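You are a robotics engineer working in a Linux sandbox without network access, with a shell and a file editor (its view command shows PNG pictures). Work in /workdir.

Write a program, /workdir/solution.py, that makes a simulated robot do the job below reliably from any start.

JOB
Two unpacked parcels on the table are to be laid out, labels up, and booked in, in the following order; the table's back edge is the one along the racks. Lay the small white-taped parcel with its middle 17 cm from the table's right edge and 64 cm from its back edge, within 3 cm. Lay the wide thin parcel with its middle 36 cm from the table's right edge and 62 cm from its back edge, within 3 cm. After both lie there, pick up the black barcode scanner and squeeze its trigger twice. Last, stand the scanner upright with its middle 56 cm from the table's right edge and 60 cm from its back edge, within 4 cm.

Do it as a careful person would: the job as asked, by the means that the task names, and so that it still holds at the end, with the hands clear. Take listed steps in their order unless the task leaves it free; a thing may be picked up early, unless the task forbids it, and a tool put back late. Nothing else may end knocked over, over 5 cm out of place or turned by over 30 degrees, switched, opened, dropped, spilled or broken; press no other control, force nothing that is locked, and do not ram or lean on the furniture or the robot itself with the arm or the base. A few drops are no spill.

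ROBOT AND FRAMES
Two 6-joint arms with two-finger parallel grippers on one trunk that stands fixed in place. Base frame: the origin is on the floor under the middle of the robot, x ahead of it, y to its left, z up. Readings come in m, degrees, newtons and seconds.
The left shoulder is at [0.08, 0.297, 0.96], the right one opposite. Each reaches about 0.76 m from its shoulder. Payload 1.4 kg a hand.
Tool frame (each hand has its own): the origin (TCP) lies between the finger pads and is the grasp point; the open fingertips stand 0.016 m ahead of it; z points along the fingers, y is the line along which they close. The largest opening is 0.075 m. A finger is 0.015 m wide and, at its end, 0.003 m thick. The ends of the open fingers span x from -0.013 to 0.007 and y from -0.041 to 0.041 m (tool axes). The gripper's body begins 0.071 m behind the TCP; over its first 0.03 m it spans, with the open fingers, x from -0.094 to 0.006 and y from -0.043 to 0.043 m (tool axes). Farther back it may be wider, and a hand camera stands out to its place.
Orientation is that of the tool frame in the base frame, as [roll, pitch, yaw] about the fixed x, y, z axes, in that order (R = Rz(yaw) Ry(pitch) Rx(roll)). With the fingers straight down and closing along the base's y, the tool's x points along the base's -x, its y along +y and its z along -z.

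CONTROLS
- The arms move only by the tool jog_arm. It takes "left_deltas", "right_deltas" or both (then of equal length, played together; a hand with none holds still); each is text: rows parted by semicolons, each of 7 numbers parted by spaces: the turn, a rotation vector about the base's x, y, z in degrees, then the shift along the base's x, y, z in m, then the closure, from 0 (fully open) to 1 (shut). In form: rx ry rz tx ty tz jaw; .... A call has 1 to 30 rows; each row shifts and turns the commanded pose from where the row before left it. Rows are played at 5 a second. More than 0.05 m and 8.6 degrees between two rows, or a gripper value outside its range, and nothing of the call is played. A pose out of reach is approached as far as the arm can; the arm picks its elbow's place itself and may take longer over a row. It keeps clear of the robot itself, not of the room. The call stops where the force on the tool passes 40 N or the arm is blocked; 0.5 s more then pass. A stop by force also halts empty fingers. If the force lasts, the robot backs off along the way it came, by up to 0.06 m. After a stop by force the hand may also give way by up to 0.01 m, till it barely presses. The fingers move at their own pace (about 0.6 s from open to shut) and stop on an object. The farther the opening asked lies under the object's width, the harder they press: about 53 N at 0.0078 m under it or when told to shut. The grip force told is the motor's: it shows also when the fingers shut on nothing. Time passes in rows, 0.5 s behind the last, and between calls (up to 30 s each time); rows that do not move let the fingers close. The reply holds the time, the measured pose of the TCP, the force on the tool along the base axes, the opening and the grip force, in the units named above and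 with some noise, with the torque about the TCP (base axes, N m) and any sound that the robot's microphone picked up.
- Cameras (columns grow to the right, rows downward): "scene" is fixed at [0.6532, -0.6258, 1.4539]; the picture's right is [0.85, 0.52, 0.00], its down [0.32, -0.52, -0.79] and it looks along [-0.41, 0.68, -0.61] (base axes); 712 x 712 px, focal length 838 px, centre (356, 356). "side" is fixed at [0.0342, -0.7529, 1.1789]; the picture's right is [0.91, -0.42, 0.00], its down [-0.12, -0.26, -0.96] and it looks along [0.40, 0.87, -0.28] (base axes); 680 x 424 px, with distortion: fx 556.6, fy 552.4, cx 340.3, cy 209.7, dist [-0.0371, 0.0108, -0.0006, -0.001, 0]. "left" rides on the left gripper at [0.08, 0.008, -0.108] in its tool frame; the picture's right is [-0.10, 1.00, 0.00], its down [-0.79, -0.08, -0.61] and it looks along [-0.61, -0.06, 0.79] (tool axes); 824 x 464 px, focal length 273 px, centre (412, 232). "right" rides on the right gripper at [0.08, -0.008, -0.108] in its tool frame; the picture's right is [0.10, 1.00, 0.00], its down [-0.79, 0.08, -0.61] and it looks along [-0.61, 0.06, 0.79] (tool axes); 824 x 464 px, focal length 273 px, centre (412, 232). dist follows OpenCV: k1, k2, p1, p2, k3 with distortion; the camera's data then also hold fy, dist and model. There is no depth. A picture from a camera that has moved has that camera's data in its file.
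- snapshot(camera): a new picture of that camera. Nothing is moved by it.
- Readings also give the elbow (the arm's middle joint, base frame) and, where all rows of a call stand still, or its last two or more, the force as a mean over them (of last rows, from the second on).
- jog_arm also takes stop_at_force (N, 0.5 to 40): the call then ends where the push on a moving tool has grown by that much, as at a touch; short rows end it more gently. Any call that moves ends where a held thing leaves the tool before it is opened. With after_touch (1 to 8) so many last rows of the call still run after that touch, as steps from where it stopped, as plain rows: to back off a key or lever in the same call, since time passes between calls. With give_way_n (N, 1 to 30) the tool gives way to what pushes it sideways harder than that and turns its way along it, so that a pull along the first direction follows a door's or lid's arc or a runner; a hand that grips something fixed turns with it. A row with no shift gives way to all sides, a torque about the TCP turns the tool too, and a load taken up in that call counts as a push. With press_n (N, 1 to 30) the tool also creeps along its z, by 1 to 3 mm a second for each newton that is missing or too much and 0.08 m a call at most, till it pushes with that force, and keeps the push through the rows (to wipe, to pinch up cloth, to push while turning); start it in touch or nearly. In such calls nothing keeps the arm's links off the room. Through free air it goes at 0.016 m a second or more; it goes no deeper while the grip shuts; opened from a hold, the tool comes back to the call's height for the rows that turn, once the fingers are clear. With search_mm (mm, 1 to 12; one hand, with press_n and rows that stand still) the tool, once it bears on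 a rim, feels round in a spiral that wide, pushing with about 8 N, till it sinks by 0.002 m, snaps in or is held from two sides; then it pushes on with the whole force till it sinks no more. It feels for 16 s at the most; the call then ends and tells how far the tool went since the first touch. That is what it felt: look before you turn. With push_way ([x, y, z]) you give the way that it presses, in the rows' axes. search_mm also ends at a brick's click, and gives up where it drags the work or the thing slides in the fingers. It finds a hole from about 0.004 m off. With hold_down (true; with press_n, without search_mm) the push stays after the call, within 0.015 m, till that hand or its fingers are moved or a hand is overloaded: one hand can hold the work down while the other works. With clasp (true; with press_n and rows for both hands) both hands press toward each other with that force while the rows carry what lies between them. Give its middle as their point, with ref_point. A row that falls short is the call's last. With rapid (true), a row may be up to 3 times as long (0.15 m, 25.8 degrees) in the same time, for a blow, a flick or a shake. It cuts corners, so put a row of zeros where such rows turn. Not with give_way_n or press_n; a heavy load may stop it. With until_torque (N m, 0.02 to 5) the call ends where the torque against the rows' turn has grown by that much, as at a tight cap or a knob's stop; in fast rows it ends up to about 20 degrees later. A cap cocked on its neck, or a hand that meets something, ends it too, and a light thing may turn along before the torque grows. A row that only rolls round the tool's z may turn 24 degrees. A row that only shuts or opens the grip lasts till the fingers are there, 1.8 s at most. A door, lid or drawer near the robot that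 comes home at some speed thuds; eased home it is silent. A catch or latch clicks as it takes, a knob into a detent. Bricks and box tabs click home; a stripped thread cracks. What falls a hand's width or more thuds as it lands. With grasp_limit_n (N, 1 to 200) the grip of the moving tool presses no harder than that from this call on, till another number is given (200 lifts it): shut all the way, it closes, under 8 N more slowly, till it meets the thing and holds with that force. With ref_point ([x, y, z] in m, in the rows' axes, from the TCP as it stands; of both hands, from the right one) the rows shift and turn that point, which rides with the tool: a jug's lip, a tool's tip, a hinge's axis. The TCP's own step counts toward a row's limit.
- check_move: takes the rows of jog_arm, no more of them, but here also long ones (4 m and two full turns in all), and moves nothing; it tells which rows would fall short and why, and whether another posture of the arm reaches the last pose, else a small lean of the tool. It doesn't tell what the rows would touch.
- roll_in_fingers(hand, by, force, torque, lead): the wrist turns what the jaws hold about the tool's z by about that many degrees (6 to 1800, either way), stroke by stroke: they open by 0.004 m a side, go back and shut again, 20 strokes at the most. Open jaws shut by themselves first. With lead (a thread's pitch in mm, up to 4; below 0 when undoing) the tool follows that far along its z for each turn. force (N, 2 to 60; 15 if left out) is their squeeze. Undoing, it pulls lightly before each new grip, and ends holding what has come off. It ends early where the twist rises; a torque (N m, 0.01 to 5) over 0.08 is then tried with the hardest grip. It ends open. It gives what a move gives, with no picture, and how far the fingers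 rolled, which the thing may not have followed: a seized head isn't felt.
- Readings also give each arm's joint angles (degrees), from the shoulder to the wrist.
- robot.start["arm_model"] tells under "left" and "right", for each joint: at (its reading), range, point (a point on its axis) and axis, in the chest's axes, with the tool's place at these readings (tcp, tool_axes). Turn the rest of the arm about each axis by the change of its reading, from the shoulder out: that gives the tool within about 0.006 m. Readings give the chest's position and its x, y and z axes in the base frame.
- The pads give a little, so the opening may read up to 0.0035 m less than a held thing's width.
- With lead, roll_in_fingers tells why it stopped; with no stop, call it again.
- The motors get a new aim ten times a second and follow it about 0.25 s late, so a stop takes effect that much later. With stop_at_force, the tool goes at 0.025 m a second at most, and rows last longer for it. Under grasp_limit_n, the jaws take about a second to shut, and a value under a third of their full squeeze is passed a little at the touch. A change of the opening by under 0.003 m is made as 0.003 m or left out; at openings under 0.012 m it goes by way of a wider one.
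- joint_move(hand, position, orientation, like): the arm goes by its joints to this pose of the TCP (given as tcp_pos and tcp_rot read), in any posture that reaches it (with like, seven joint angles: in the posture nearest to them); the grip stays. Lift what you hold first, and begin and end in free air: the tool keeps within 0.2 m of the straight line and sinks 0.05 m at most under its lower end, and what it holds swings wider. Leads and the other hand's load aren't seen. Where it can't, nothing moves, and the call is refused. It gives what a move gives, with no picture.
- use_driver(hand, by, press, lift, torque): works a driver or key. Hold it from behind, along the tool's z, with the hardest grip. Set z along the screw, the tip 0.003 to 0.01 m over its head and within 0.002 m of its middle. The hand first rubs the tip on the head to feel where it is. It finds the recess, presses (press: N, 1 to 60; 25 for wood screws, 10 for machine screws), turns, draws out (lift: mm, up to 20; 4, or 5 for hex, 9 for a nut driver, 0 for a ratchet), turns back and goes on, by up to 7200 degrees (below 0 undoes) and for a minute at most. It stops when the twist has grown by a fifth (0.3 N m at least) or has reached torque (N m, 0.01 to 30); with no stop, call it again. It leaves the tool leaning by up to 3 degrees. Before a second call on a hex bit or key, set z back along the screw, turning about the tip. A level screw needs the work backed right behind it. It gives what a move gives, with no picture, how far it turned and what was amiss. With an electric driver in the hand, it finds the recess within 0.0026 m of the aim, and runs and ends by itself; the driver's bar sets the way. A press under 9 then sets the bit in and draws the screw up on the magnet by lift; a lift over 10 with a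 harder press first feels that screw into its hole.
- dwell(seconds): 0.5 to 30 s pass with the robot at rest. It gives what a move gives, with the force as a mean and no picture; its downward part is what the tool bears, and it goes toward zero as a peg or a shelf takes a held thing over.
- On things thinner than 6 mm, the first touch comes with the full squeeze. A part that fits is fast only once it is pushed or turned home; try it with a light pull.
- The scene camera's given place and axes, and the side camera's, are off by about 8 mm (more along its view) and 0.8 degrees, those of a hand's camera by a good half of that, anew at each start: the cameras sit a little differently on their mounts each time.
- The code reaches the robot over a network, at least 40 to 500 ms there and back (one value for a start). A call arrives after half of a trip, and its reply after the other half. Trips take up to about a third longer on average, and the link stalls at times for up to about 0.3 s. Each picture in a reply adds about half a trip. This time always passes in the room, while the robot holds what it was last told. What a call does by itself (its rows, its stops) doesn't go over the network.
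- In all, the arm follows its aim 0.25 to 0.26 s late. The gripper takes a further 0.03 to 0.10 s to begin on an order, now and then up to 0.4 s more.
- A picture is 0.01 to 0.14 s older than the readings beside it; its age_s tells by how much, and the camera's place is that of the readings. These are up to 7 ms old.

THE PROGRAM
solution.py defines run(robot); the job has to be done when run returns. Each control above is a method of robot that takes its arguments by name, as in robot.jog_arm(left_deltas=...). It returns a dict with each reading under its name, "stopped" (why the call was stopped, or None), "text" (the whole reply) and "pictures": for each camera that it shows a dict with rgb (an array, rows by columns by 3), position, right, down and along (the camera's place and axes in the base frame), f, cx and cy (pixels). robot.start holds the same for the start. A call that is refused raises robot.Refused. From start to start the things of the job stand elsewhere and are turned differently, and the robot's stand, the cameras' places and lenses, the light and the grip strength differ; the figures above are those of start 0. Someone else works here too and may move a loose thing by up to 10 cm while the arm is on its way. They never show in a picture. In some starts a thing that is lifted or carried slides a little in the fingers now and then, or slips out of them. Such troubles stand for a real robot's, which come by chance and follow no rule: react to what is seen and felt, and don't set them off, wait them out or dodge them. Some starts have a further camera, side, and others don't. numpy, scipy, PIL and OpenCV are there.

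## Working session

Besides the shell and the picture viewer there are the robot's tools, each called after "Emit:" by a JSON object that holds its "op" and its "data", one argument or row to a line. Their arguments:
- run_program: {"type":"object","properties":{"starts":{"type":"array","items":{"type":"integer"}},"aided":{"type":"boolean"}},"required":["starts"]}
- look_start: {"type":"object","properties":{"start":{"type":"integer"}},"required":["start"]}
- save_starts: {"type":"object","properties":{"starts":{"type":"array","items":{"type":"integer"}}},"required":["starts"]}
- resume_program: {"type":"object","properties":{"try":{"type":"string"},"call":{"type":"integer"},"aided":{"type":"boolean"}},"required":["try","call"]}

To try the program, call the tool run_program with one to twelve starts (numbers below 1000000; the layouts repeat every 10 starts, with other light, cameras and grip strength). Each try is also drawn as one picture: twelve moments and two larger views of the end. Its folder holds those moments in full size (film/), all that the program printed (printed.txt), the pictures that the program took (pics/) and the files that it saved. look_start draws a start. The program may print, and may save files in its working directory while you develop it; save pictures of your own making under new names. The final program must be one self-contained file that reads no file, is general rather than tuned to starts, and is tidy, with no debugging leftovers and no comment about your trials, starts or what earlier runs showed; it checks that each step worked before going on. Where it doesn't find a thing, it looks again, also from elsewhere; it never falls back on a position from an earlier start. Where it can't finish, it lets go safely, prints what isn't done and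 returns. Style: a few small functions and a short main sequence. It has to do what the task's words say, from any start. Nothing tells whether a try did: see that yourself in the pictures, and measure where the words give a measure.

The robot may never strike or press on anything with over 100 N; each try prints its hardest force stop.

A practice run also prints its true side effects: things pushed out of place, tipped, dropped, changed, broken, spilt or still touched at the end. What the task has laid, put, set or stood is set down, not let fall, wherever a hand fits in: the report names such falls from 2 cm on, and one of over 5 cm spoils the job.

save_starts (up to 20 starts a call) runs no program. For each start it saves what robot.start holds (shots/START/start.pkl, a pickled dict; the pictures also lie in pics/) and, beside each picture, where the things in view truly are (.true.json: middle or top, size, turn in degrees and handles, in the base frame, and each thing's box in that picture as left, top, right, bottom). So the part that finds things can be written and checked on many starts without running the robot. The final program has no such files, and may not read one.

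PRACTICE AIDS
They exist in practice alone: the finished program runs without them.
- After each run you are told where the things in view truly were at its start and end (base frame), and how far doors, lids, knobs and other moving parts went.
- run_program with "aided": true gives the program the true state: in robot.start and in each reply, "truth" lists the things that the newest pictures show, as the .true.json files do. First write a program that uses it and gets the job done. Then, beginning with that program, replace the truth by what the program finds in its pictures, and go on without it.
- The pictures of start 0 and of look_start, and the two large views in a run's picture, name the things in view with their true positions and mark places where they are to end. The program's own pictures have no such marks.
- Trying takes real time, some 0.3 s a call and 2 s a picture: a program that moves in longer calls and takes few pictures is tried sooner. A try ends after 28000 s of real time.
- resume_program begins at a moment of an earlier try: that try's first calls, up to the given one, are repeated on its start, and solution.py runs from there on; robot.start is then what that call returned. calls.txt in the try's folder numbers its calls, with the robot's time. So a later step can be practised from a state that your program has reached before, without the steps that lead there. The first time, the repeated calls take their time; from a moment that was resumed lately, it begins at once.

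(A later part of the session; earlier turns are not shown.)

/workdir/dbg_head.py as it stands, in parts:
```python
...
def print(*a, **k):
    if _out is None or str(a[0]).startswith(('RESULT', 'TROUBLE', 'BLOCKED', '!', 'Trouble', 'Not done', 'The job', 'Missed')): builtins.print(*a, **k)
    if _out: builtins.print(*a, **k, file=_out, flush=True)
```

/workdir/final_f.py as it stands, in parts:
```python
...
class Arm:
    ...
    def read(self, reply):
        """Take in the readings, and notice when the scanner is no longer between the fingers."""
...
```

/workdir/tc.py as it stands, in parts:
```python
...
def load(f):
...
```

Emit:
{"op": "run_program", "data": {
  "starts": [90120,90121,90122,90123,90124,90125,90126,90127,90128,90129,90132,90135]
}}

```text
start 90120: the program ran to its end; ended at 353 s after 194 calls; force stops 0; side effects: none; picture: runs/063_start90120/film.png
truly, at the start (base frame, m): slim white-taped parcel middle [0.489, 0.018, 0.777], turned 0.0 degrees; sorting table middle [0.674, 0.27, 0.375], turned -90.0 degrees; thin flat parcel middle [0.434, 0.138, 0.772], turned 0.0 degrees; barcode scanner middle [0.449, 0.277, 0.846], turned -79.0 degrees; barcode scanner trigger middle [0.416, 0.27, 0.875], turned to -0.0 degrees (shut 0.0, open 12.0)
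truly, at the end (base frame, m): slim white-taped parcel middle [0.449, -0.198, 0.777], turned 0.0 degrees; sorting table middle [0.674, 0.27, 0.375], turned -90.0 degrees; thin flat parcel middle [0.464, 0.005, 0.772], turned -3.0 degrees; barcode scanner middle [0.484, 0.192, 0.846], turned -100.0 degrees; barcode scanner trigger middle [0.451, 0.198, 0.875], turned to -0.0 degrees (shut 0.0, open 12.0)
truly, parts that move: barcode scanner trigger turns from 0 (shut) to 12 (open) degrees: -0 at the start, -0 to 12 on the way, -0 at the end
Squeezed the trigger.
Squeezed the trigger.
The job is done.

start 90121: the program ran to its end; ended at 349 s after 188 calls; force stops 0; side effects: none; picture: runs/063_start90121/film.png
truly, at the start (base frame, m): slim white-taped parcel middle [0.403, -0.161, 0.777], turned 0.0 degrees; sorting table middle [0.724, 0.22, 0.375], turned -90.0 degrees; thin flat parcel middle [0.432, 0.045, 0.772], turned 0.0 degrees; barcode scanner middle [0.452, 0.193, 0.846], turned -173.0 degrees; barcode scanner trigger middle [0.448, 0.226, 0.875], turned to -0.0 degrees (shut 0.0, open 12.0)
truly, at the end (base frame, m): slim white-taped parcel middle [0.497, -0.247, 0.777], turned -1.0 degrees; sorting table middle [0.724, 0.22, 0.375], turned -90.0 degrees; thin flat parcel middle [0.507, -0.051, 0.772], turned 2.0 degrees; barcode scanner middle [0.532, 0.141, 0.846], turned -110.0 degrees; barcode scanner trigger middle [0.501, 0.152, 0.875], turned to -0.0 degrees (shut 0.0, open 12.0)
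truly, parts that move: barcode scanner trigger turns from 0 (shut) to 12 (open) degrees: -0 at the start, -0 to 12 on the way, -0 at the end
Squeezed the trigger.
Squeezed the trigger.
The job is done.

start 90122: the program ran to its end; ended at 377 s after 184 calls; force stops 0; side effects: none; picture: runs/063_start90122/film.png
truly, at the start (base frame, m): slim white-taped parcel middle [0.485, -0.134, 0.777], turned 0.0 degrees; sorting table middle [0.774, 0.22, 0.375], turned -90.0 degrees; thin flat parcel middle [0.551, 0.136, 0.772], turned 0.0 degrees; barcode scanner middle [0.634, 0.361, 0.846], turned -72.0 degrees; barcode scanner trigger middle [0.602, 0.35, 0.875], turned to -0.0 degrees (shut 0.0, open 12.0)
truly, at the end (base frame, m): slim white-taped parcel middle [0.548, -0.251, 0.777], turned 0.0 degrees; sorting table middle [0.774, 0.22, 0.375], turned -90.0 degrees; thin flat parcel middle [0.562, -0.059, 0.772], turned -1.0 degrees; barcode scanner middle [0.583, 0.14, 0.846], turned -111.0 degrees; barcode scanner trigger middle [0.552, 0.152, 0.875], turned to -0.0 degrees (shut 0.0, open 12.0)
truly, parts that move: barcode scanner trigger turns from 0 (shut) to 12 (open) degrees: -0 at the start, -0 to 12 on the way, -0 at the end
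Squeezed the trigger.
Squeezed the trigger.
The job is done.

start 90123: the program ran to its end; ended at 348 s after 179 calls; force stops 0; side effects: none; picture: runs/063_start90123/film.png
truly, at the start (base frame, m): slim white-taped parcel middle [0.548, -0.072, 0.777], turned 0.0 degrees; sorting table middle [0.774, 0.22, 0.375], turned -90.0 degrees; thin flat parcel middle [0.46, 0.068, 0.772], turned 0.0 degrees; barcode scanner middle [0.555, 0.222, 0.846], turned -177.0 degrees; barcode scanner trigger middle [0.554, 0.255, 0.875], turned to -0.0 degrees (shut 0.0, open 12.0)
truly, at the end (base frame, m): slim white-taped parcel middle [0.545, -0.246, 0.777], turned -1.0 degrees; sorting table middle [0.774, 0.22, 0.375], turned -90.0 degrees; thin flat parcel middle [0.557, -0.059, 0.772], turned -1.0 degrees; barcode scanner middle [0.576, 0.145, 0.846], turned 69.0 degrees; barcode scanner trigger middle [0.607, 0.133, 0.875], turned to -0.0 degrees (shut 0.0, open 12.0)
truly, parts that move: barcode scanner trigger turns from 0 (shut) to 12 (open) degrees: -0 at the start, -0 to 12 on the way, -0 at the end
Squeezed the trigger.
Squeezed the trigger.
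The job is done.

start 90124: the program ran to its end; ended at 408 s after 227 calls; force stops 0; side effects: none; picture: runs/063_start90124/film.png
truly, at the start (base frame, m): slim white-taped parcel middle [0.342, 0.032, 0.777], turned 0.0 degrees; sorting table middle [0.674, 0.22, 0.375], turned -90.0 degrees; thin flat parcel middle [0.45, 0.159, 0.772], turned 0.0 degrees; barcode scanner middle [0.494, 0.279, 0.846], turned 95.0 degrees; barcode scanner trigger middle [0.527, 0.282, 0.875], turned to -0.0 degrees (shut 0.0, open 12.0)
truly, at the end (base frame, m): slim white-taped parcel middle [0.444, -0.245, 0.777], turned -2.0 degrees; sorting table middle [0.674, 0.22, 0.375], turned -90.0 degrees; thin flat parcel middle [0.466, -0.054, 0.772], turned -2.0 degrees; barcode scanner middle [0.481, 0.14, 0.846], turned 70.0 degrees; barcode scanner trigger middle [0.513, 0.129, 0.875], turned to -0.0 degrees (shut 0.0, open 12.0)
truly, parts that move: barcode scanner trigger turns from 0 (shut) to 12 (open) degrees: -0 at the start, -0 to 12 on the way, -0 at the end
Squeezed the trigger.
Squeezed the trigger.
The job is done.

start 90125: the program ran to its end; ended at 360 s after 195 calls; force stops 0; side effects: none; picture: runs/063_start90125/film.png
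truly, at the start (base frame, m): slim white-taped parcel middle [0.456, -0.145, 0.777], turned 0.0 degrees; sorting table middle [0.774, 0.17, 0.375], turned -90.0 degrees; thin flat parcel middle [0.556, 0.11, 0.772], turned 0.0 degrees; barcode scanner middle [0.518, 0.32, 0.846], turned -171.0 degrees; barcode scanner trigger middle [0.513, 0.353, 0.875], turned to -0.0 degrees (shut 0.0, open 12.0)
truly, at the end (base frame, m): slim white-taped parcel middle [0.543, -0.29, 0.777], turned -1.0 degrees; sorting table middle [0.774, 0.17, 0.375], turned -90.0 degrees; thin flat parcel middle [0.564, -0.116, 0.772], turned -1.0 degrees; barcode scanner middle [0.582, 0.089, 0.846], turned 70.0 degrees; barcode scanner trigger middle [0.613, 0.078, 0.875], turned to -0.0 degrees (shut 0.0, open 12.0)
truly, parts that move: barcode scanner trigger turns from 0 (shut) to 12 (open) degrees: -0 at the start, -0 to 12 on the way, -0 at the end
Squeezed the trigger.
Squeezed the trigger.
The job is done.

start 90126: the program ran to its end; ended at 331 s after 159 calls; force stops 0; side effects: none; picture: runs/063_start90126/film.png
truly, at the start (base frame, m): slim white-taped parcel middle [0.514, -0.131, 0.777], turned 0.0 degrees; sorting table middle [0.674, 0.22, 0.375], turned -90.0 degrees; thin flat parcel middle [0.486, 0.039, 0.772], turned 0.0 degrees; barcode scanner middle [0.488, 0.39, 0.846], turned 20.0 degrees; barcode scanner trigger middle [0.499, 0.358, 0.875], turned to -0.0 degrees (shut 0.0, open 12.0)
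truly, at the end (base frame, m): slim white-taped parcel middle [0.446, -0.245, 0.777], turned 0.0 degrees; sorting table middle [0.674, 0.22, 0.375], turned -90.0 degrees; thin flat parcel middle [0.46, -0.059, 0.772], turned 0.0 degrees; barcode scanner middle [0.481, 0.145, 0.846], turned 70.0 degrees; barcode scanner trigger middle [0.512, 0.133, 0.875], turned to -0.0 degrees (shut 0.0, open 12.0)
truly, parts that move: barcode scanner trigger turns from 0 (shut) to 12 (open) degrees: -0 at the start, -0 to 12 on the way, -0 at the end
Squeezed the trigger.
Squeezed the trigger.
The job is done.

start 90127: the program ran to its end; ended at 400 s after 192 calls; force stops 0; side effects: none; picture: runs/063_start90127/film.png
truly, at the start (base frame, m): slim white-taped parcel middle [0.472, 0.011, 0.777], turned 0.0 degrees; sorting table middle [0.724, 0.22, 0.375], turned -90.0 degrees; thin flat parcel middle [0.544, 0.16, 0.772], turned 0.0 degrees; barcode scanner middle [0.504, 0.288, 0.846], turned 86.0 degrees; barcode scanner trigger middle [0.537, 0.285, 0.875], turned to -0.0 degrees (shut 0.0, open 12.0)
truly, at the end (base frame, m): slim white-taped parcel middle [0.499, -0.247, 0.777], turned -1.0 degrees; sorting table middle [0.724, 0.22, 0.375], turned -90.0 degrees; thin flat parcel middle [0.513, -0.05, 0.772], turned 4.0 degrees; barcode scanner middle [0.533, 0.139, 0.846], turned 71.0 degrees; barcode scanner trigger middle [0.565, 0.128, 0.875], turned to -0.0 degrees (shut 0.0, open 12.0)
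truly, parts that move: barcode scanner trigger turns from 0 (shut) to 12 (open) degrees: -0 at the start, -0 to 12 on the way, -0 at the end
Squeezed the trigger.
Squeezed the trigger.
The job is done.

start 90128: the program ran to its end; ended at 357 s after 181 calls; force stops 0; side effects: none; picture: runs/063_start90128/film.png
truly, at the start (base frame, m): slim white-taped parcel middle [0.506, -0.173, 0.777], turned 0.0 degrees; sorting table middle [0.724, 0.17, 0.375], turned -90.0 degrees; thin flat parcel middle [0.43, 0.091, 0.772], turned 0.0 degrees; barcode scanner middle [0.385, 0.253, 0.846], turned 48.0 degrees; barcode scanner trigger middle [0.41, 0.231, 0.875], turned to -0.0 degrees (shut 0.0, open 12.0)
truly, at the end (base frame, m): slim white-taped parcel middle [0.497, -0.297, 0.777], turned -1.0 degrees; sorting table middle [0.724, 0.17, 0.375], turned -90.0 degrees; thin flat parcel middle [0.514, -0.104, 0.772], turned -1.0 degrees; barcode scanner middle [0.532, 0.094, 0.846], turned 70.0 degrees; barcode scanner trigger middle [0.563, 0.082, 0.875], turned to -0.0 degrees (shut 0.0, open 12.0)
truly, parts that move: barcode scanner trigger turns from 0 (shut) to 12 (open) degrees: -0 at the start, -0 to 12 on the way, -0 at the end
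Squeezed the trigger.
Squeezed the trigger.
The job is done.

start 90129: the program ran to its end; ended at 375 s after 190 calls; force stops 0; side effects: none; picture: runs/063_start90129/film.png
truly, at the start (base frame, m): slim white-taped parcel middle [0.369, -0.039, 0.777], turned 0.0 degrees; sorting table middle [0.674, 0.22, 0.375], turned -90.0 degrees; thin flat parcel middle [0.362, 0.089, 0.772], turned 0.0 degrees; barcode scanner middle [0.448, 0.437, 0.846], turned 18.0 degrees; barcode scanner trigger middle [0.458, 0.405, 0.875], turned to -0.0 degrees (shut 0.0, open 12.0)
truly, at the end (base frame, m): slim white-taped parcel middle [0.454, -0.251, 0.777], turned -2.0 degrees; sorting table middle [0.674, 0.22, 0.375], turned -90.0 degrees; thin flat parcel middle [0.465, -0.056, 0.772], turned -1.0 degrees; barcode scanner middle [0.482, 0.146, 0.846], turned 70.0 degrees; barcode scanner trigger middle [0.513, 0.134, 0.875], turned to -0.0 degrees (shut 0.0, open 12.0)
truly, parts that move: barcode scanner trigger turns from 0 (shut) to 12 (open) degrees: -0 at the start, -0 to 12 on the way, -0 at the end
Squeezed the trigger.
Squeezed the trigger.
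The job is done.

start 90132: the program ran to its end; ended at 328 s after 185 calls; force stops 0; side effects: none; picture: runs/063_start90132/film.png
truly, at the start (base frame, m): slim white-taped parcel middle [0.485, -0.134, 0.777], turned 0.0 degrees; sorting table middle [0.774, 0.22, 0.375], turned -90.0 degrees; thin flat parcel middle [0.551, 0.136, 0.772], turned 0.0 degrees; barcode scanner middle [0.634, 0.361, 0.846], turned -71.0 degrees; barcode scanner trigger middle [0.602, 0.35, 0.875], turned to -0.0 degrees (shut 0.0, open 12.0)
truly, at the end (base frame, m): slim white-taped parcel middle [0.544, -0.253, 0.777], turned -2.0 degrees; sorting table middle [0.774, 0.22, 0.375], turned -90.0 degrees; thin flat parcel middle [0.559, -0.065, 0.772], turned -2.0 degrees; barcode scanner middle [0.581, 0.14, 0.846], turned -111.0 degrees; barcode scanner trigger middle [0.549, 0.152, 0.875], turned to -0.0 degrees (shut 0.0, open 12.0)
truly, parts that move: barcode scanner trigger turns from 0 (shut) to 12 (open) degrees: -0 at the start, -0 to 12 on the way, -0 at the end
Squeezed the trigger.
Squeezed the trigger.
The job is done.

start 90135: the program ran to its end; ended at 519 s after 277 calls; force stops 0; side effects: none; picture: runs/063_start90135/film.png
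truly, at the start (base frame, m): slim white-taped parcel middle [0.456, -0.145, 0.777], turned 0.0 degrees; sorting table middle [0.774, 0.17, 0.375], turned -90.0 degrees; thin flat parcel middle [0.556, 0.11, 0.772], turned 0.0 degrees; barcode scanner middle [0.518, 0.32, 0.846], turned -171.0 degrees; barcode scanner trigger middle [0.513, 0.353, 0.875], turned to -0.0 degrees (shut 0.0, open 12.0)
truly, at the end (base frame, m): slim white-taped parcel middle [0.54, -0.3, 0.777], turned -1.0 degrees; sorting table middle [0.774, 0.17, 0.375], turned -90.0 degrees; thin flat parcel middle [0.56, -0.109, 0.772], turned 0.0 degrees; barcode scanner middle [0.579, 0.091, 0.846], turned 69.0 degrees; barcode scanner trigger middle [0.611, 0.079, 0.875], turned to -0.0 degrees (shut 0.0, open 12.0)
truly, parts that move: barcode scanner trigger turns from 0 (shut) to 12 (open) degrees: -0 at the start, -0 to 12 on the way, -0 at the end
Trouble: the scanner has slid in the fingers
Squeezed the trigger.
Squeezed the trigger.
The job is done.
```

```bash
cd /workdir && wc -l solution.py && cmp solution.py final_f.py && echo same && python3 -c "import ast;ast.parse(open('solution.py').read());print('parses')" && grep -nE "open\(|pickle|truth|imwrite|\.save\(|np\.load|debug|DEBUG" solution.py; ls -dt */ | head; tail -60 solution.py
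```

```text
1171 solution.py
same
parses
runs/
src_v063/
view/
src_v059/
cache/
src_v056/
src_v037/
st/
shots/
src_v028/
            "stand the scanner on its place": is_at(bench, bench.scanner, SCANNER_PLACE, 0.028)}
    return [step for step in done if not done[step]]


def prepare(bench):
    for arm in bench.arms:
        arm.move(moved(arm.pose, UP * (1.02 - arm.pose[2, 3])), within=0.01)
        bench.park(arm)
        bench.calibrate(arm)


def work(bench):
    """Do the open steps in their order."""
    parcels = (bench.small, SMALL_PLACE), (bench.wide, WIDE_PLACE)
    for parcel, place in parcels:
        if not is_at(bench, parcel, place):
            slide(bench, parcel, bench.spot(*place))
    if open_steps(bench) and all(is_at(bench, *each) for each in parcels):
        goal = bench.spot(*SCANNER_PLACE)
        pick_up(bench, goal)
        if bench.squeezes < 2:
            squeeze(bench, goal)
        put(bench, goal)


def withdraw(bench):
    """Set down what is held and get the hands away from the things."""
    for arm in (bench.right, bench.left):
        for place in (SCANNER_PLACE, CLEAR_PLACE):
            if arm.held:
                attempt(put, bench, bench.spot(*place))
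        if arm.held:
            set_down(bench, arm)
        if bench.room(arm, arm.q) < 0.04:
            arm.move(backed(arm.pose, 0.05), within=0.01)
        bench.park(arm)


def attempt(step, bench, *arguments):
    """Run a step; gives whether it went through, and says why if it did not."""
    try:
        step(bench, *arguments)
    except (Trouble, bench.robot.Refused) as trouble:
        print("Trouble:", trouble)
        return False
    return True


def run(robot):
    bench = Bench(robot)
    attempt(prepare, bench)
    in_view = attempt(Bench.survey, bench)
    for _ in range(ATTEMPTS):
        if in_view and open_steps(bench):
            if not attempt(work, bench):
                attempt(withdraw, bench)
            in_view = not bench.left.held and attempt(Bench.survey, bench)
    attempt(withdraw, bench)
    missing = open_steps(bench) + ([] if in_view else ["check the result"])
    print("Not done: " + ", ".join(missing) if missing else "The job is done.")
```

Emit:
{"op": "run_program", "data": {
  "starts": [95000,95001,95002,95003,95004,95005,95006,95007,95008,95009,95013,95017],
  "aided": false
}}

```text
start 95000: the program ran to its end; ended at 396 s after 192 calls; force stops 0; side effects: none; picture: runs/064_start95000/film.png
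truly, at the start (base frame, m): slim white-taped parcel middle [0.489, 0.018, 0.777], turned 0.0 degrees; sorting table middle [0.674, 0.27, 0.375], turned -90.0 degrees; thin flat parcel middle [0.434, 0.138, 0.772], turned 0.0 degrees; barcode scanner middle [0.449, 0.277, 0.846], turned -79.0 degrees; barcode scanner trigger middle [0.416, 0.27, 0.875], turned to -0.0 degrees (shut 0.0, open 12.0)
truly, at the end (base frame, m): slim white-taped parcel middle [0.452, -0.191, 0.777], turned -1.0 degrees; sorting table middle [0.674, 0.27, 0.375], turned -90.0 degrees; thin flat parcel middle [0.465, -0.007, 0.772], turned -1.0 degrees; barcode scanner middle [0.483, 0.191, 0.846], turned -100.0 degrees; barcode scanner trigger middle [0.45, 0.197, 0.875], turned to -0.0 degrees (shut 0.0, open 12.0)
truly, parts that move: barcode scanner trigger turns from 0 (shut) to 12 (open) degrees: -0 at the start, -0 to 12 on the way, -0 at the end
Squeezed the trigger.
Squeezed the trigger.
The job is done.

start 95001: the program ran to its end; ended at 283 s after 152 calls; force stops 0; side effects: none; picture: runs/064_start95001/film.png
truly, at the start (base frame, m): slim white-taped parcel middle [0.403, -0.161, 0.777], turned 0.0 degrees; sorting table middle [0.724, 0.22, 0.375], turned -90.0 degrees; thin flat parcel middle [0.432, 0.045, 0.772], turned 0.0 degrees; barcode scanner middle [0.452, 0.193, 0.846], turned -173.0 degrees; barcode scanner trigger middle [0.448, 0.226, 0.875], turned to -0.0 degrees (shut 0.0, open 12.0)
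truly, at the end (base frame, m): slim white-taped parcel middle [0.496, -0.245, 0.777], turned -1.0 degrees; sorting table middle [0.724, 0.22, 0.375], turned -90.0 degrees; thin flat parcel middle [0.521, -0.058, 0.772], turned -1.0 degrees; barcode scanner middle [0.53, 0.145, 0.846], turned -110.0 degrees; barcode scanner trigger middle [0.499, 0.157, 0.875], turned to -0.0 degrees (shut 0.0, open 12.0)
truly, parts that move: barcode scanner trigger turns from 0 (shut) to 12 (open) degrees: -0 at the start, -0 to 12 on the way, -0 at the end
Squeezed the trigger.
Squeezed the trigger.
The job is done.

start 95002: the program ran to its end; ended at 356 s after 191 calls; force stops 0; side effects: none; picture: runs/064_start95002/film.png
truly, at the start (base frame, m): slim white-taped parcel middle [0.485, -0.134, 0.777], turned 0.0 degrees; sorting table middle [0.774, 0.22, 0.375], turned -90.0 degrees; thin flat parcel middle [0.551, 0.136, 0.772], turned 0.0 degrees; barcode scanner middle [0.634, 0.361, 0.846], turned -71.0 degrees; barcode scanner trigger middle [0.602, 0.35, 0.875], turned to -0.0 degrees (shut 0.0, open 12.0)
truly, at the end (base frame, m): slim white-taped parcel middle [0.545, -0.246, 0.777], turned -1.0 degrees; sorting table middle [0.774, 0.22, 0.375], turned -90.0 degrees; thin flat parcel middle [0.562, -0.062, 0.772], turned -1.0 degrees; barcode scanner middle [0.582, 0.144, 0.846], turned -110.0 degrees; barcode scanner trigger middle [0.55, 0.156, 0.875], turned to -0.0 degrees (shut 0.0, open 12.0)
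truly, parts that move: barcode scanner trigger turns from 0 (shut) to 12 (open) degrees: -0 at the start, -0 to 12 on the way, -0 at the end
Squeezed the trigger.
Squeezed the trigger.
The job is done.

start 95003: the program ran to its end; ended at 575 s after 324 calls; force stops 0; side effects: none; picture: runs/064_start95003/film.png
truly, at the start (base frame, m): slim white-taped parcel middle [0.548, -0.072, 0.777], turned 0.0 degrees; sorting table middle [0.774, 0.22, 0.375], turned -90.0 degrees; thin flat parcel middle [0.46, 0.068, 0.772], turned 0.0 degrees; barcode scanner middle [0.555, 0.222, 0.846], turned -178.0 degrees; barcode scanner trigger middle [0.554, 0.255, 0.875], turned to -0.0 degrees (shut 0.0, open 12.0)
truly, at the end (base frame, m): slim white-taped parcel middle [0.546, -0.242, 0.777], turned 0.0 degrees; sorting table middle [0.774, 0.22, 0.375], turned -90.0 degrees; thin flat parcel middle [0.571, -0.051, 0.772], turned -1.0 degrees; barcode scanner middle [0.586, 0.146, 0.846], turned 71.0 degrees; barcode scanner trigger middle [0.618, 0.135, 0.875], turned to -0.0 degrees (shut 0.0, open 12.0)
truly, parts that move: barcode scanner trigger turns from 0 (shut) to 12 (open) degrees: -0 at the start, -0 to 12 on the way, -0 at the end
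Squeezed the trigger.
Squeezed the trigger.
The job is done.

start 95004: the program ran to its end; ended at 327 s after 173 calls; force stops 0; side effects: none; picture: runs/064_start95004/film.png
truly, at the start (base frame, m): slim white-taped parcel middle [0.342, 0.032, 0.777], turned 0.0 degrees; sorting table middle [0.674, 0.22, 0.375], turned -90.0 degrees; thin flat parcel middle [0.45, 0.159, 0.772], turned 0.0 degrees; barcode scanner middle [0.494, 0.279, 0.846], turned 95.0 degrees; barcode scanner trigger middle [0.527, 0.282, 0.875], turned to -0.0 degrees (shut 0.0, open 12.0)
truly, at the end (base frame, m): slim white-taped parcel middle [0.453, -0.252, 0.777], turned -2.0 degrees; sorting table middle [0.674, 0.22, 0.375], turned -90.0 degrees; thin flat parcel middle [0.47, -0.055, 0.772], turned -1.0 degrees; barcode scanner middle [0.481, 0.145, 0.846], turned 71.0 degrees; barcode scanner trigger middle [0.513, 0.134, 0.875], turned to -0.0 degrees (shut 0.0, open 12.0)
truly, parts that move: barcode scanner trigger turns from 0 (shut) to 12 (open) degrees: -0 at the start, -0 to 12 on the way, -0 at the end
Squeezed the trigger.
Squeezed the trigger.
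The job is done.

start 95005: the program ran to its end; ended at 353 s after 177 calls; force stops 0; side effects: none; picture: runs/064_start95005/film.png
truly, at the start (base frame, m): slim white-taped parcel middle [0.456, -0.145, 0.777], turned 0.0 degrees; sorting table middle [0.774, 0.17, 0.375], turned -90.0 degrees; thin flat parcel middle [0.556, 0.11, 0.772], turned 0.0 degrees; barcode scanner middle [0.518, 0.32, 0.846], turned -171.0 degrees; barcode scanner trigger middle [0.513, 0.353, 0.875], turned to -0.0 degrees (shut 0.0, open 12.0)
truly, at the end (base frame, m): slim white-taped parcel middle [0.546, -0.283, 0.777], turned -1.0 degrees; sorting table middle [0.774, 0.17, 0.375], turned -90.0 degrees; thin flat parcel middle [0.564, -0.106, 0.772], turned -1.0 degrees; barcode scanner middle [0.582, 0.095, 0.846], turned 69.0 degrees; barcode scanner trigger middle [0.613, 0.083, 0.875], turned to -0.0 degrees (shut 0.0, open 12.0)
truly, parts that move: barcode scanner trigger turns from 0 (shut) to 12 (open) degrees: -0 at the start, -0 to 12 on the way, -0 at the end
Squeezed the trigger.
Squeezed the trigger.
The job is done.

start 95006: the program ran to its end; ended at 301 s after 162 calls; force stops 0; side effects: none; picture: runs/064_start95006/film.png
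truly, at the start (base frame, m): slim white-taped parcel middle [0.514, -0.131, 0.777], turned 0.0 degrees; sorting table middle [0.674, 0.22, 0.375], turned -90.0 degrees; thin flat parcel middle [0.486, 0.039, 0.772], turned 0.0 degrees; barcode scanner middle [0.488, 0.39, 0.846], turned 20.0 degrees; barcode scanner trigger middle [0.499, 0.358, 0.875], turned to -0.0 degrees (shut 0.0, open 12.0)
truly, at the end (base frame, m): slim white-taped parcel middle [0.445, -0.245, 0.777], turned -2.0 degrees; sorting table middle [0.674, 0.22, 0.375], turned -90.0 degrees; thin flat parcel middle [0.467, -0.047, 0.772], turned 0.0 degrees; barcode scanner middle [0.482, 0.147, 0.846], turned 70.0 degrees; barcode scanner trigger middle [0.513, 0.136, 0.875], turned to -0.0 degrees (shut 0.0, open 12.0)
truly, parts that move: barcode scanner trigger turns from 0 (shut) to 12 (open) degrees: -0 at the start, -0 to 12 on the way, -0 at the end
Squeezed the trigger.
Squeezed the trigger.
The job is done.

start 95007: the program ran to its end; ended at 407 s after 216 calls; force stops 0; side effects: none; picture: runs/064_start95007/film.png
truly, at the start (base frame, m): slim white-taped parcel middle [0.472, 0.011, 0.777], turned 0.0 degrees; sorting table middle [0.724, 0.22, 0.375], turned -90.0 degrees; thin flat parcel middle [0.544, 0.16, 0.772], turned 0.0 degrees; barcode scanner middle [0.504, 0.288, 0.846], turned 86.0 degrees; barcode scanner trigger middle [0.537, 0.285, 0.875], turned to -0.0 degrees (shut 0.0, open 12.0)
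truly, at the end (base frame, m): slim white-taped parcel middle [0.505, -0.242, 0.777], turned -1.0 degrees; sorting table middle [0.724, 0.22, 0.375], turned -90.0 degrees; thin flat parcel middle [0.514, -0.054, 0.772], turned 10.0 degrees; barcode scanner middle [0.531, 0.144, 0.846], turned 70.0 degrees; barcode scanner trigger middle [0.563, 0.132, 0.875], turned to -0.0 degrees (shut 0.0, open 12.0)
truly, parts that move: barcode scanner trigger turns from 0 (shut) to 12 (open) degrees: -0 at the start, -0 to 12 on the way, -0 at the end
Squeezed the trigger.
Squeezed the trigger.
The job is done.

start 95008: the program ran to its end; ended at 322 s after 187 calls; force stops 0; side effects: none; picture: runs/064_start95008/film.png
truly, at the start (base frame, m): slim white-taped parcel middle [0.506, -0.173, 0.777], turned 0.0 degrees; sorting table middle [0.724, 0.17, 0.375], turned -90.0 degrees; thin flat parcel middle [0.43, 0.091, 0.772], turned 0.0 degrees; barcode scanner middle [0.385, 0.253, 0.846], turned 48.0 degrees; barcode scanner trigger middle [0.41, 0.231, 0.875], turned to -0.0 degrees (shut 0.0, open 12.0)
truly, at the end (base frame, m): slim white-taped parcel middle [0.498, -0.299, 0.777], turned 0.0 degrees; sorting table middle [0.724, 0.17, 0.375], turned -90.0 degrees; thin flat parcel middle [0.514, -0.1, 0.772], turned -1.0 degrees; barcode scanner middle [0.528, 0.093, 0.846], turned 70.0 degrees; barcode scanner trigger middle [0.559, 0.081, 0.875], turned to -0.0 degrees (shut 0.0, open 12.0)
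truly, parts that move: barcode scanner trigger turns from 0 (shut) to 12 (open) degrees: -0 at the start, -0 to 12 on the way, -0 at the end
Squeezed the trigger.
Squeezed the trigger.
The job is done.

start 95009: the program ran to its end; ended at 363 s after 197 calls; force stops 0; side effects: none; picture: runs/064_start95009/film.png
truly, at the start (base frame, m): slim white-taped parcel middle [0.369, -0.039, 0.777], turned 0.0 degrees; sorting table middle [0.674, 0.22, 0.375], turned -90.0 degrees; thin flat parcel middle [0.362, 0.089, 0.772], turned 0.0 degrees; barcode scanner middle [0.448, 0.437, 0.846], turned 18.0 degrees; barcode scanner trigger middle [0.458, 0.405, 0.875], turned to -0.0 degrees (shut 0.0, open 12.0)
truly, at the end (base frame, m): slim white-taped parcel middle [0.454, -0.247, 0.777], turned 1.0 degrees; sorting table middle [0.674, 0.22, 0.375], turned -90.0 degrees; thin flat parcel middle [0.467, -0.051, 0.772], turned 1.0 degrees; barcode scanner middle [0.481, 0.141, 0.846], turned 71.0 degrees; barcode scanner trigger middle [0.513, 0.13, 0.875], turned to -0.0 degrees (shut 0.0, open 12.0)
truly, parts that move: barcode scanner trigger turns from 0 (shut) to 12 (open) degrees: -0 at the start, -0 to 12 on the way, -0 at the end
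Squeezed the trigger.
Squeezed the trigger.
The job is done.

start 95013: the program ran to its end; ended at 404 s after 207 calls; force stops 0; side effects: none; picture: runs/064_start95013/film.png
truly, at the start (base frame, m): slim white-taped parcel middle [0.548, -0.072, 0.777], turned 0.0 degrees; sorting table middle [0.774, 0.22, 0.375], turned -90.0 degrees; thin flat parcel middle [0.46, 0.068, 0.772], turned 0.0 degrees; barcode scanner middle [0.555, 0.222, 0.846], turned -178.0 degrees; barcode scanner trigger middle [0.554, 0.255, 0.875], turned to -0.0 degrees (shut 0.0, open 12.0)
truly, at the end (base frame, m): slim white-taped parcel middle [0.543, -0.242, 0.777], turned 0.0 degrees; sorting table middle [0.774, 0.22, 0.375], turned -90.0 degrees; thin flat parcel middle [0.559, -0.047, 0.772], turned 0.0 degrees; barcode scanner middle [0.582, 0.15, 0.846], turned 69.0 degrees; barcode scanner trigger middle [0.613, 0.138, 0.875], turned to -0.0 degrees (shut 0.0, open 12.0)
truly, parts that move: barcode scanner trigger turns from 0 (shut) to 12 (open) degrees: -0 at the start, -0 to 12 on the way, -0 at the end
Squeezed the trigger.
Squeezed the trigger.
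The job is done.

start 95017: the program ran to its end; ended at 330 s after 177 calls; force stops 0; side effects: none; picture: runs/064_start95017/film.png
truly, at the start (base frame, m): slim white-taped parcel middle [0.472, 0.011, 0.777], turned 0.0 degrees; sorting table middle [0.724, 0.22, 0.375], turned -90.0 degrees; thin flat parcel middle [0.544, 0.16, 0.772], turned 0.0 degrees; barcode scanner middle [0.504, 0.288, 0.846], turned 86.0 degrees; barcode scanner trigger middle [0.537, 0.285, 0.875], turned to -0.0 degrees (shut 0.0, open 12.0)
truly, at the end (base frame, m): slim white-taped parcel middle [0.495, -0.243, 0.777], turned -2.0 degrees; sorting table middle [0.724, 0.22, 0.375], turned -90.0 degrees; thin flat parcel middle [0.516, -0.042, 0.772], turned 5.0 degrees; barcode scanner middle [0.532, 0.146, 0.846], turned 70.0 degrees; barcode scanner trigger middle [0.563, 0.134, 0.875], turned to -0.0 degrees (shut 0.0, open 12.0)
truly, parts that move: barcode scanner trigger turns from 0 (shut) to 12 (open) degrees: -0 at the start, -0 to 12 on the way, -0 at the end
Squeezed the trigger.
Squeezed the trigger.
The job is done.
```

```bash
cd /workdir && python3 - <<'E'
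import json,glob
f=sorted(glob.glob('shots/*/pics/*scene*.true.json')+glob.glob('shots/*/*scene*.true.json'))
seen=set()
for p in f:
    d=json.load(open(p))
    L=d if isinstance(d,list) else d.get('things',d)
    for t in (L if isinstance(L,list) else L.values()):
        if isinstance(t,dict) and 'table' in json.dumps(t):
            s=json.dumps({k:v for k,v in t.items() if k not in('box',)})
            if s not in seen: seen.add(s); print(s[:260])
E
ls runs/064_start95003; cat runs/064_start95003/printed.txt; ls *.py *.sh
```

```text
{"name": "sorting table", "centre": [0.674, 0.27, 0.375], "size": [1.27, 0.818, 0.75], "yaw": -90.0, "tilt": 0, "foot_top_z": [0.0, 0.75]}
{"name": "sorting table", "centre": [0.724, 0.22, 0.375], "size": [1.27, 0.818, 0.75], "yaw": -90.0, "tilt": 0, "foot_top_z": [0.0, 0.75]}
{"name": "sorting table", "centre": [0.774, 0.22, 0.375], "size": [1.27, 0.818, 0.75], "yaw": -90.0, "tilt": 0, "foot_top_z": [0.0, 0.75]}
{"name": "sorting table", "centre": [0.674, 0.22, 0.375], "size": [1.27, 0.818, 0.75], "yaw": -90.0, "tilt": 0, "foot_top_z": [0.0, 0.75]}
{"name": "sorting table", "centre": [0.774, 0.17, 0.375], "size": [1.27, 0.818, 0.75], "yaw": -90.0, "tilt": 0, "foot_top_z": [0.0, 0.75]}
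{"name": "sorting table", "centre": [0.724, 0.17, 0.375], "size": [1.27, 0.818, 0.75], "yaw": -90.0, "tilt": 0, "foot_top_z": [0.0, 0.75]}
calls.txt
film
film.png
pics
printed.txt
solution.py
Squeezed the trigger.
Squeezed the trigger.
The job is done.
an.py
dbg_head.py
dev.py
exp1.py
exp2.py
exp3.py
exp4.py
exp5.py
exp6.py
explib.py
feas.py
feas2.py
fin.py
final_a.py
final_b.py
final_c.py
final_d.py
final_e.py
final_f.py
fit0.py
kin.py
kin2.py
m1.py
m2.py
meet.py
mk.sh
mkc.py
mont.py
mv.py
mv2.py
off.py
q1.py
rl.py
rl2.py
rs.py
rs2.py
rs3.py
rs4.py
rs5.py
rs6.py
rs7.py
rs8.py
sim.py
solution.py
st.py
t_all.py
t_b.py
t_blk.py
t_crop.py
t_deep.py
t_edge.py
t_fall.py
t_fall2.py
t_feat.py
t_fing.py
t_fing2.py
t_fing3.py
t_g.py
t_g2.py
t_g3.py
t_g4.py
t_g5.py
t_kal.py
t_lie.py
t_lie2.py
t_meet.py
t_occ.py
t_rand.py
t_rand2.py
t_rep.py
t_slide.py
t_sv.py
t_tab.py
t_true.py
t_vis.py
t_way.py
t_way2.py
tc.py
tc1.py
tc2.py
tc3.py
tc4.py
tc5.py
x1.py
x10.py
x2.py
x3.py
x4.py
x5.py
x6.py
x7.py
x8.py
x9.py
```

View /workdir/runs/064_start95003/film.png

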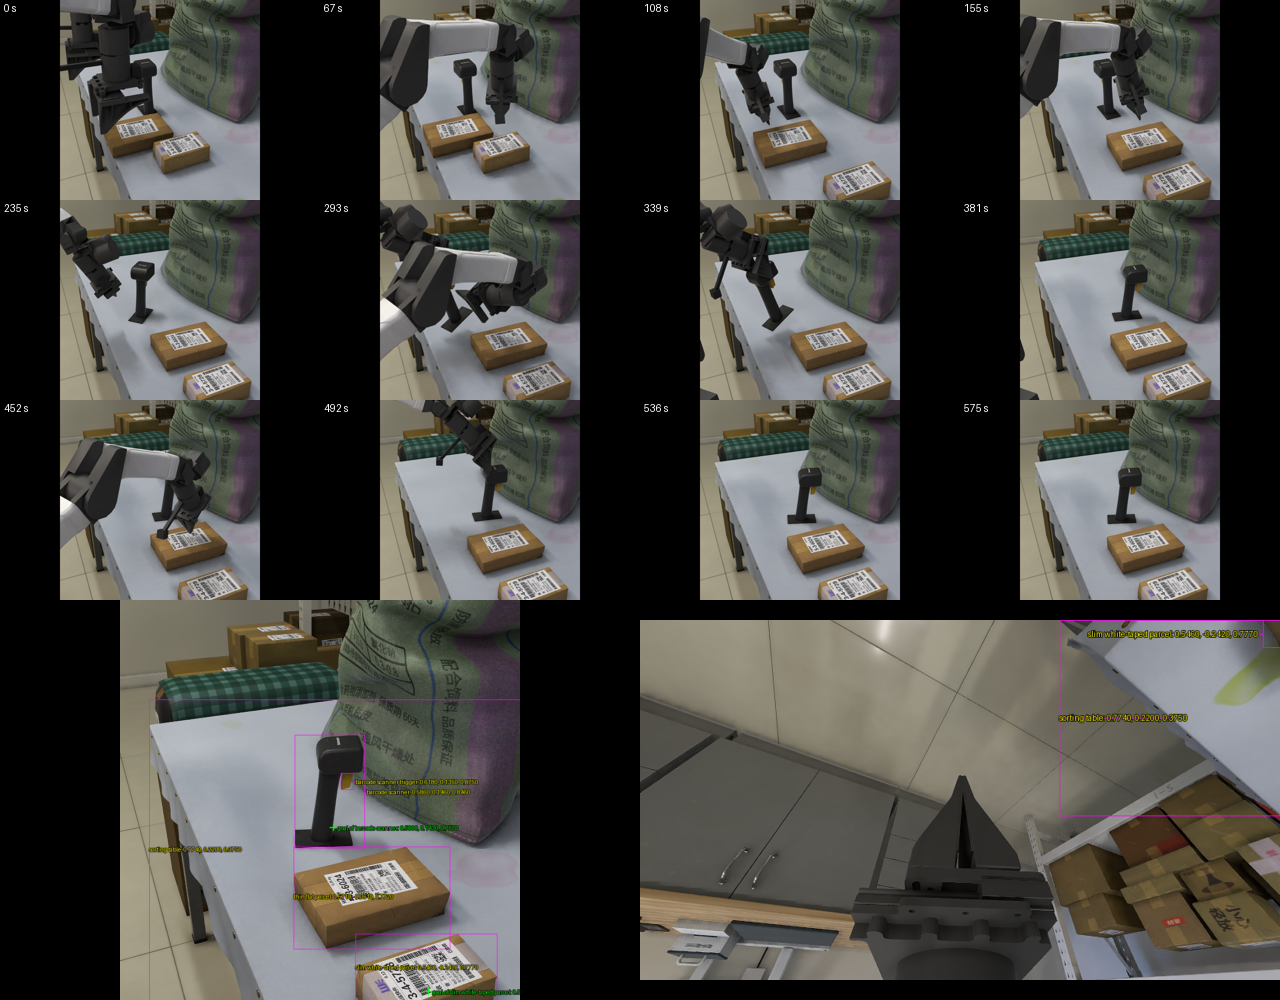

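```bash
cd /workdir && python3 - <<'E'
import math
R={
95000:((.674,.27),(.452,-.191),(.465,-.007),(.483,.191)),
95001:((.724,.22),(.496,-.245),(.521,-.058),(.530,.145)),
95002:((.774,.22),(.545,-.246),(.562,-.062),(.582,.144)),
95003:((.774,.22),(.546,-.242),(.571,-.051),(.586,.146)),
95004:((.674,.22),(.453,-.252),(.470,-.055),(.481,.145)),
95005:((.774,.17),(.546,-.283),(.564,-.106),(.582,.095)),
95006:((.674,.22),(.445,-.245),(.467,-.047),(.482,.147)),
95007:((.724,.22),(.505,-.242),(.514,-.054),(.531,.144)),
95008:((.724,.17),(.498,-.299),(.514,-.100),(.528,.093)),
95009:((.674,.22),(.454,-.247),(.467,-.051),(.481,.141)),
95013:((.774,.22),(.543,-.242),(.559,-.047),(.582,.150)),
95017:((.724,.22),(.495,-.243),(.516,-.042),(.532,.146))}
P=((.17,.64),(.36,.62),(.56,.60))
for s,(t,*o) in R.items():
    print(s,[round(1000*math.hypot(x-(t[0]+.409-b),y-(t[1]-.635+r))) for (x,y),(r,b) in zip(o,P)])
E
ls runs/064_start95003/film; ls runs/064_start95003/pics | tr '\n' ' '; echo; cut -c1-110 runs/064_start95003/calls.txt | sed -n '85,324p' | awk 'NR%1==0' | cut -c1-70 | head -250
```

```text
95000 [10, 3, 4]
95001 [3, 9, 3]
95002 [2, 7, 1]
95003 [4, 9, 3]
95004 [12, 7, 2]
95005 [12, 1, 1]
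95006 [2, 9, 2]
95007 [12, 1, 2]
95008 [6, 5, 5]
95009 [11, 6, 4]
95013 [3, 9, 5]
95017 [3, 13, 1]
00_0s.png
01_67s.png
02_108s.png
03_155s.png
04_235s.png
05_293s.png
06_339s.png
07_381s.png
08_452s.png
09_492s.png
10_536s.png
11_575s.png
000_left.json 000_left.png 000_right.json 000_right.png 000_scene.json 000_scene.png 000_side.json 000_side.png 005_left.json 005_left.png 011_right.json 011_right.png 017_scene.json 017_scene.png 024_left.json 024_left.png 025_right.json 025_right.png 033_scene.json 033_scene.png 034_right.json 034_right.png 039_scene.json 039_scene.png 040_right.json 040_right.png 046_scene.json 046_scene.png 047_right.json 047_right.png 056_scene.json 056_scene.png 057_right.json 057_right.png 061_scene.json 061_scene.png 062_right.json 062_right.png 068_scene.json 068_scene.png 069_right.json 069_right.png 073_scene.json 073_scene.png 074_right.json 074_right.png 077_scene.json 077_scene.png 078_right.json 078_right.png 087_scene.json 087_scene.png 088_right.json 088_right.png 091_scene.json 091_scene.png 092_right.json 092_right.png 095_scene.json 095_scene.png 096_right.json 096_right.png 105_scene.json 105_scene.png 106_right.json 106_right.png 109_scene.json 109_scene.png 110_right.json 110_right.png 113_scene.json 113_scene.png 114_right.json 114_right.png 126_scene.json 126_scene.png 127_right.json 127_right.png 137_scene.json 137_scene.png 138_left.json 138_left.png 142_scene.json 142_scene.png 143_left.json 143_left.png 145_scene.json 145_scene.png 146_left.json 146_left.png 148_scene.json 148_scene.png 149_left.json 149_left.png 157_scene.json 157_scene.png 158_left.json 158_left.png 164_scene.json 164_scene.png 165_left.json 165_left.png 168_scene.json 168_scene.png 169_left.json 169_left.png 171_scene.json 171_scene.png 172_left.json 172_left.png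 176_scene.json 176_scene.png 177_left.json 177_left.png 182_scene.json 182_scene.png 183_left.json 183_left.png 187_scene.json 187_scene.png 188_left.json 188_left.png 193_scene.json 193_scene.png 194_left.json 194_left.png 195_right.json 195_right.png 197_scene.json 197_scene.png 198_left.json 198_left.png 201_scene.json 201_scene.png 202_left.json 202_left.png 203_right.json 203_right.png 206_scene.json 206_scene.png 207_left.json 207_left.png 208_right.json 208_right.png 220_scene.json 220_scene.png 221_left.json 221_left.png 227_scene.json 227_scene.png 228_left.json 228_left.png 231_scene.json 231_scene.png 232_left.json 232_left.png 244_scene.json 244_scene.png 249_left.json 249_left.png 250_right.json 250_right.png 257_scene.json 257_scene.png 258_right.json 258_right.png 260_scene.json 260_scene.png 261_right.json 261_right.png 269_scene.json 269_scene.png 270_right.json 270_right.png 275_scene.json 275_scene.png 276_right.json 276_right.png 281_scene.json 281_scene.png 282_right.json 282_right.png 291_scene.json 291_scene.png 292_right.json 292_right.png 299_scene.json 299_scene.png 300_left.json 300_left.png 302_scene.json 302_scene.png 303_left.json 303_left.png 305_scene.json 305_scene.png 306_left.json 306_left.png 309_scene.json 309_scene.png 310_left.json 310_left.png 318_scene.json 318_scene.png 319_left.json 319_left.png 322_scene.json 322_scene.png 323_left.json 323_left.png 326_scene.json 326_scene.png 327_left.json 327_left.png 338_scene.json 338_scene.png 343_left.json 343_left.png 344_right.json 344_right.png 
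85 148.4 s jog_arm
86 150.2 s jog_arm
87 152.5 s jog_arm
88 153.6 s jog_arm
89 155.3 s jog_arm
90 155.5 s snapshot
91 155.8 s snapshot
92 159.4 s jog_arm
93 160.3 s jog_arm
94 160.4 s snapshot
95 160.8 s snapshot
96 163.4 s jog_arm
97 164.3 s jog_arm
98 164.5 s snapshot
99 164.8 s snapshot
100 166.4 s jog_arm
101 167.3 s jog_arm
102 168.2 s jog_arm
103 169.1 s jog_arm
104 172.6 s jog_arm
105 174.3 s jog_arm
106 176.6 s jog_arm
107 177.7 s jog_arm
108 178.5 s jog_arm
109 180.0 s jog_arm
110 180.2 s snapshot
111 180.5 s snapshot
112 187.8 s jog_arm
113 191.7 s jog_arm
114 192.6 s jog_arm
115 194.7 s jog_arm
116 202.2 s jog_arm
117 205.8 s jog_arm
118 206.8 s jog_arm
119 207.0 s snapshot
120 207.3 s snapshot
121 209.2 s jog_arm
122 211.3 s jog_arm
123 212.2 s jog_arm
124 212.4 s snapshot
125 212.7 s snapshot
126 216.0 s jog_arm
127 216.2 s snapshot
128 216.5 s snapshot
129 219.4 s jog_arm
130 219.6 s snapshot
131 219.9 s snapshot
132 222.4 s jog_arm
133 226.5 s jog_arm
134 229.1 s jog_arm
135 231.4 s jog_arm
136 232.5 s jog_arm
137 234.9 s jog_arm
138 235.1 s snapshot
139 235.4 s snapshot
140 238.1 s jog_arm
141 244.9 s jog_arm
142 247.2 s jog_arm
143 248.1 s jog_arm
144 248.3 s snapshot
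145 248.6 s snapshot
146 250.6 s jog_arm
147 251.5 s jog_arm
148 251.7 s snapshot
149 252.0 s snapshot
150 253.6 s jog_arm
151 253.8 s snapshot
152 254.1 s snapshot
153 256.1 s jog_arm
154 257.0 s jog_arm
155 257.8 s jog_arm
156 258.0 s snapshot
157 258.3 s snapshot
158 260.6 s jog_arm
159 261.4 s jog_arm
160 263.9 s jog_arm
161 266.2 s jog_arm
162 266.4 s snapshot
163 266.7 s snapshot
164 274.4 s jog_arm
165 275.3 s jog_arm
166 277.4 s jog_arm
167 277.6 s snapshot
168 277.9 s snapshot
169 285.5 s jog_arm
170 291.8 s jog_arm
171 292.9 s jog_arm
172 293.1 s snapshot
173 293.4 s snapshot
174 293.7 s snapshot
175 298.1 s jog_arm
176 298.3 s snapshot
177 298.6 s snapshot
178 301.2 s jog_arm
179 302.1 s jog_arm
180 302.2 s snapshot
181 302.5 s snapshot
182 302.9 s snapshot
183 305.7 s jog_arm
184 306.5 s jog_arm
185 306.7 s snapshot
186 307.1 s snapshot
187 307.4 s snapshot
188 310.0 s jog_arm
189 310.9 s jog_arm
190 314.6 s jog_arm
191 316.5 s jog_arm
192 320.6 s jog_arm
193 322.9 s jog_arm
194 325.6 s jog_arm
195 332.6 s jog_arm
196 338.2 s jog_arm
197 339.1 s jog_arm
198 339.3 s snapshot
199 339.6 s snapshot
200 347.2 s jog_arm
201 350.0 s jog_arm
202 351.1 s jog_arm
203 352.2 s jog_arm
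204 353.1 s jog_arm
205 353.3 s snapshot
206 353.6 s snapshot
207 355.4 s jog_arm
208 356.3 s jog_arm
209 356.4 s snapshot
210 356.8 s snapshot
211 359.8 s jog_arm
212 360.9 s jog_arm
213 363.6 s jog_arm
214 365.6 s jog_arm
215 368.7 s jog_arm
216 375.5 s jog_arm
217 377.6 s jog_arm
218 378.5 s jog_arm
219 379.6 s jog_arm
220 380.5 s jog_arm
221 380.6 s snapshot
222 385.4 s jog_arm
223 386.2 s jog_arm
224 391.0 s jog_arm
225 391.9 s jog_arm
226 392.0 s snapshot
227 392.3 s snapshot
228 409.2 s jog_arm
229 410.1 s jog_arm
230 416.1 s jog_arm
231 420.9 s jog_arm
232 421.8 s jog_arm
233 421.9 s snapshot
234 422.2 s snapshot
235 425.3 s jog_arm
236 425.4 s snapshot
237 425.7 s snapshot
238 427.0 s jog_arm
239 430.3 s jog_arm
240 432.2 s jog_arm
241 434.5 s jog_arm
242 435.6 s jog_arm
243 436.6 s jog_arm
244 438.3 s jog_arm
245 438.5 s snapshot
246 438.8 s snapshot
247 443.5 s jog_arm
248 444.4 s jog_arm
249 445.2 s jog_arm
250 446.2 s jog_arm
251 446.4 s snapshot
252 446.7 s snapshot
253 449.4 s jog_arm
254 450.2 s jog_arm
255 451.1 s jog_arm
256 452.2 s jog_arm
257 452.4 s snapshot
258 452.7 s snapshot
259 454.0 s jog_arm
260 455.1 s jog_arm
261 458.6 s jog_arm
262 460.5 s jog_arm
263 462.8 s jog_arm
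264 463.8 s jog_arm
265 464.9 s jog_arm
266 466.6 s jog_arm
267 466.8 s snapshot
268 467.1 s snapshot
269 474.3 s jog_arm
270 477.4 s jog_arm
271 478.3 s jog_arm
272 485.0 s jog_arm
273 486.3 s jog_arm
274 487.3 s jog_arm
275 487.5 s snapshot
276 487.8 s snapshot
277 489.6 s jog_arm
278 489.8 s snapshot
279 490.1 s snapshot
280 491.7 s jog_arm
281 491.9 s snapshot
282 492.2 s snapshot
283 493.9 s jog_arm
284 494.8 s jog_arm
285 495.0 s snapshot
286 495.3 s snapshot
287 497.6 s jog_arm
288 498.5 s jog_arm
289 499.4 s jog_arm
290 500.3 s jog_arm
291 502.8 s jog_arm
292 505.1 s jog_arm
293 506.1 s jog_arm
294 506.3 s snapshot
295 506.6 s snapshot
296 509.7 s jog_arm
297 510.5 s jog_arm
298 510.7 s snapshot
299 511.0 s snapshot
300 512.9 s jog_arm
301 513.8 s jog_arm
302 514.0 s snapshot
303 514.3 s snapshot
304 516.2 s jog_arm
305 518.9 s jog_arm
306 521.0 s jog_arm
307 524.1 s jog_arm
308 525.2 s jog_arm
309 532.0 s jog_arm
310 532.9 s jog_arm
311 533.7 s jog_arm
312 534.8 s jog_arm
313 535.7 s jog_arm
314 535.9 s snapshot
315 540.7 s jog_arm
316 541.5 s jog_arm
317 546.3 s jog_arm
318 547.2 s jog_arm
319 547.4 s snapshot
320 547.7 s snapshot
321 569.0 s jog_arm
322 569.9 s jog_arm
323 574.4 s jog_arm
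324 575.3 s jog_arm
```

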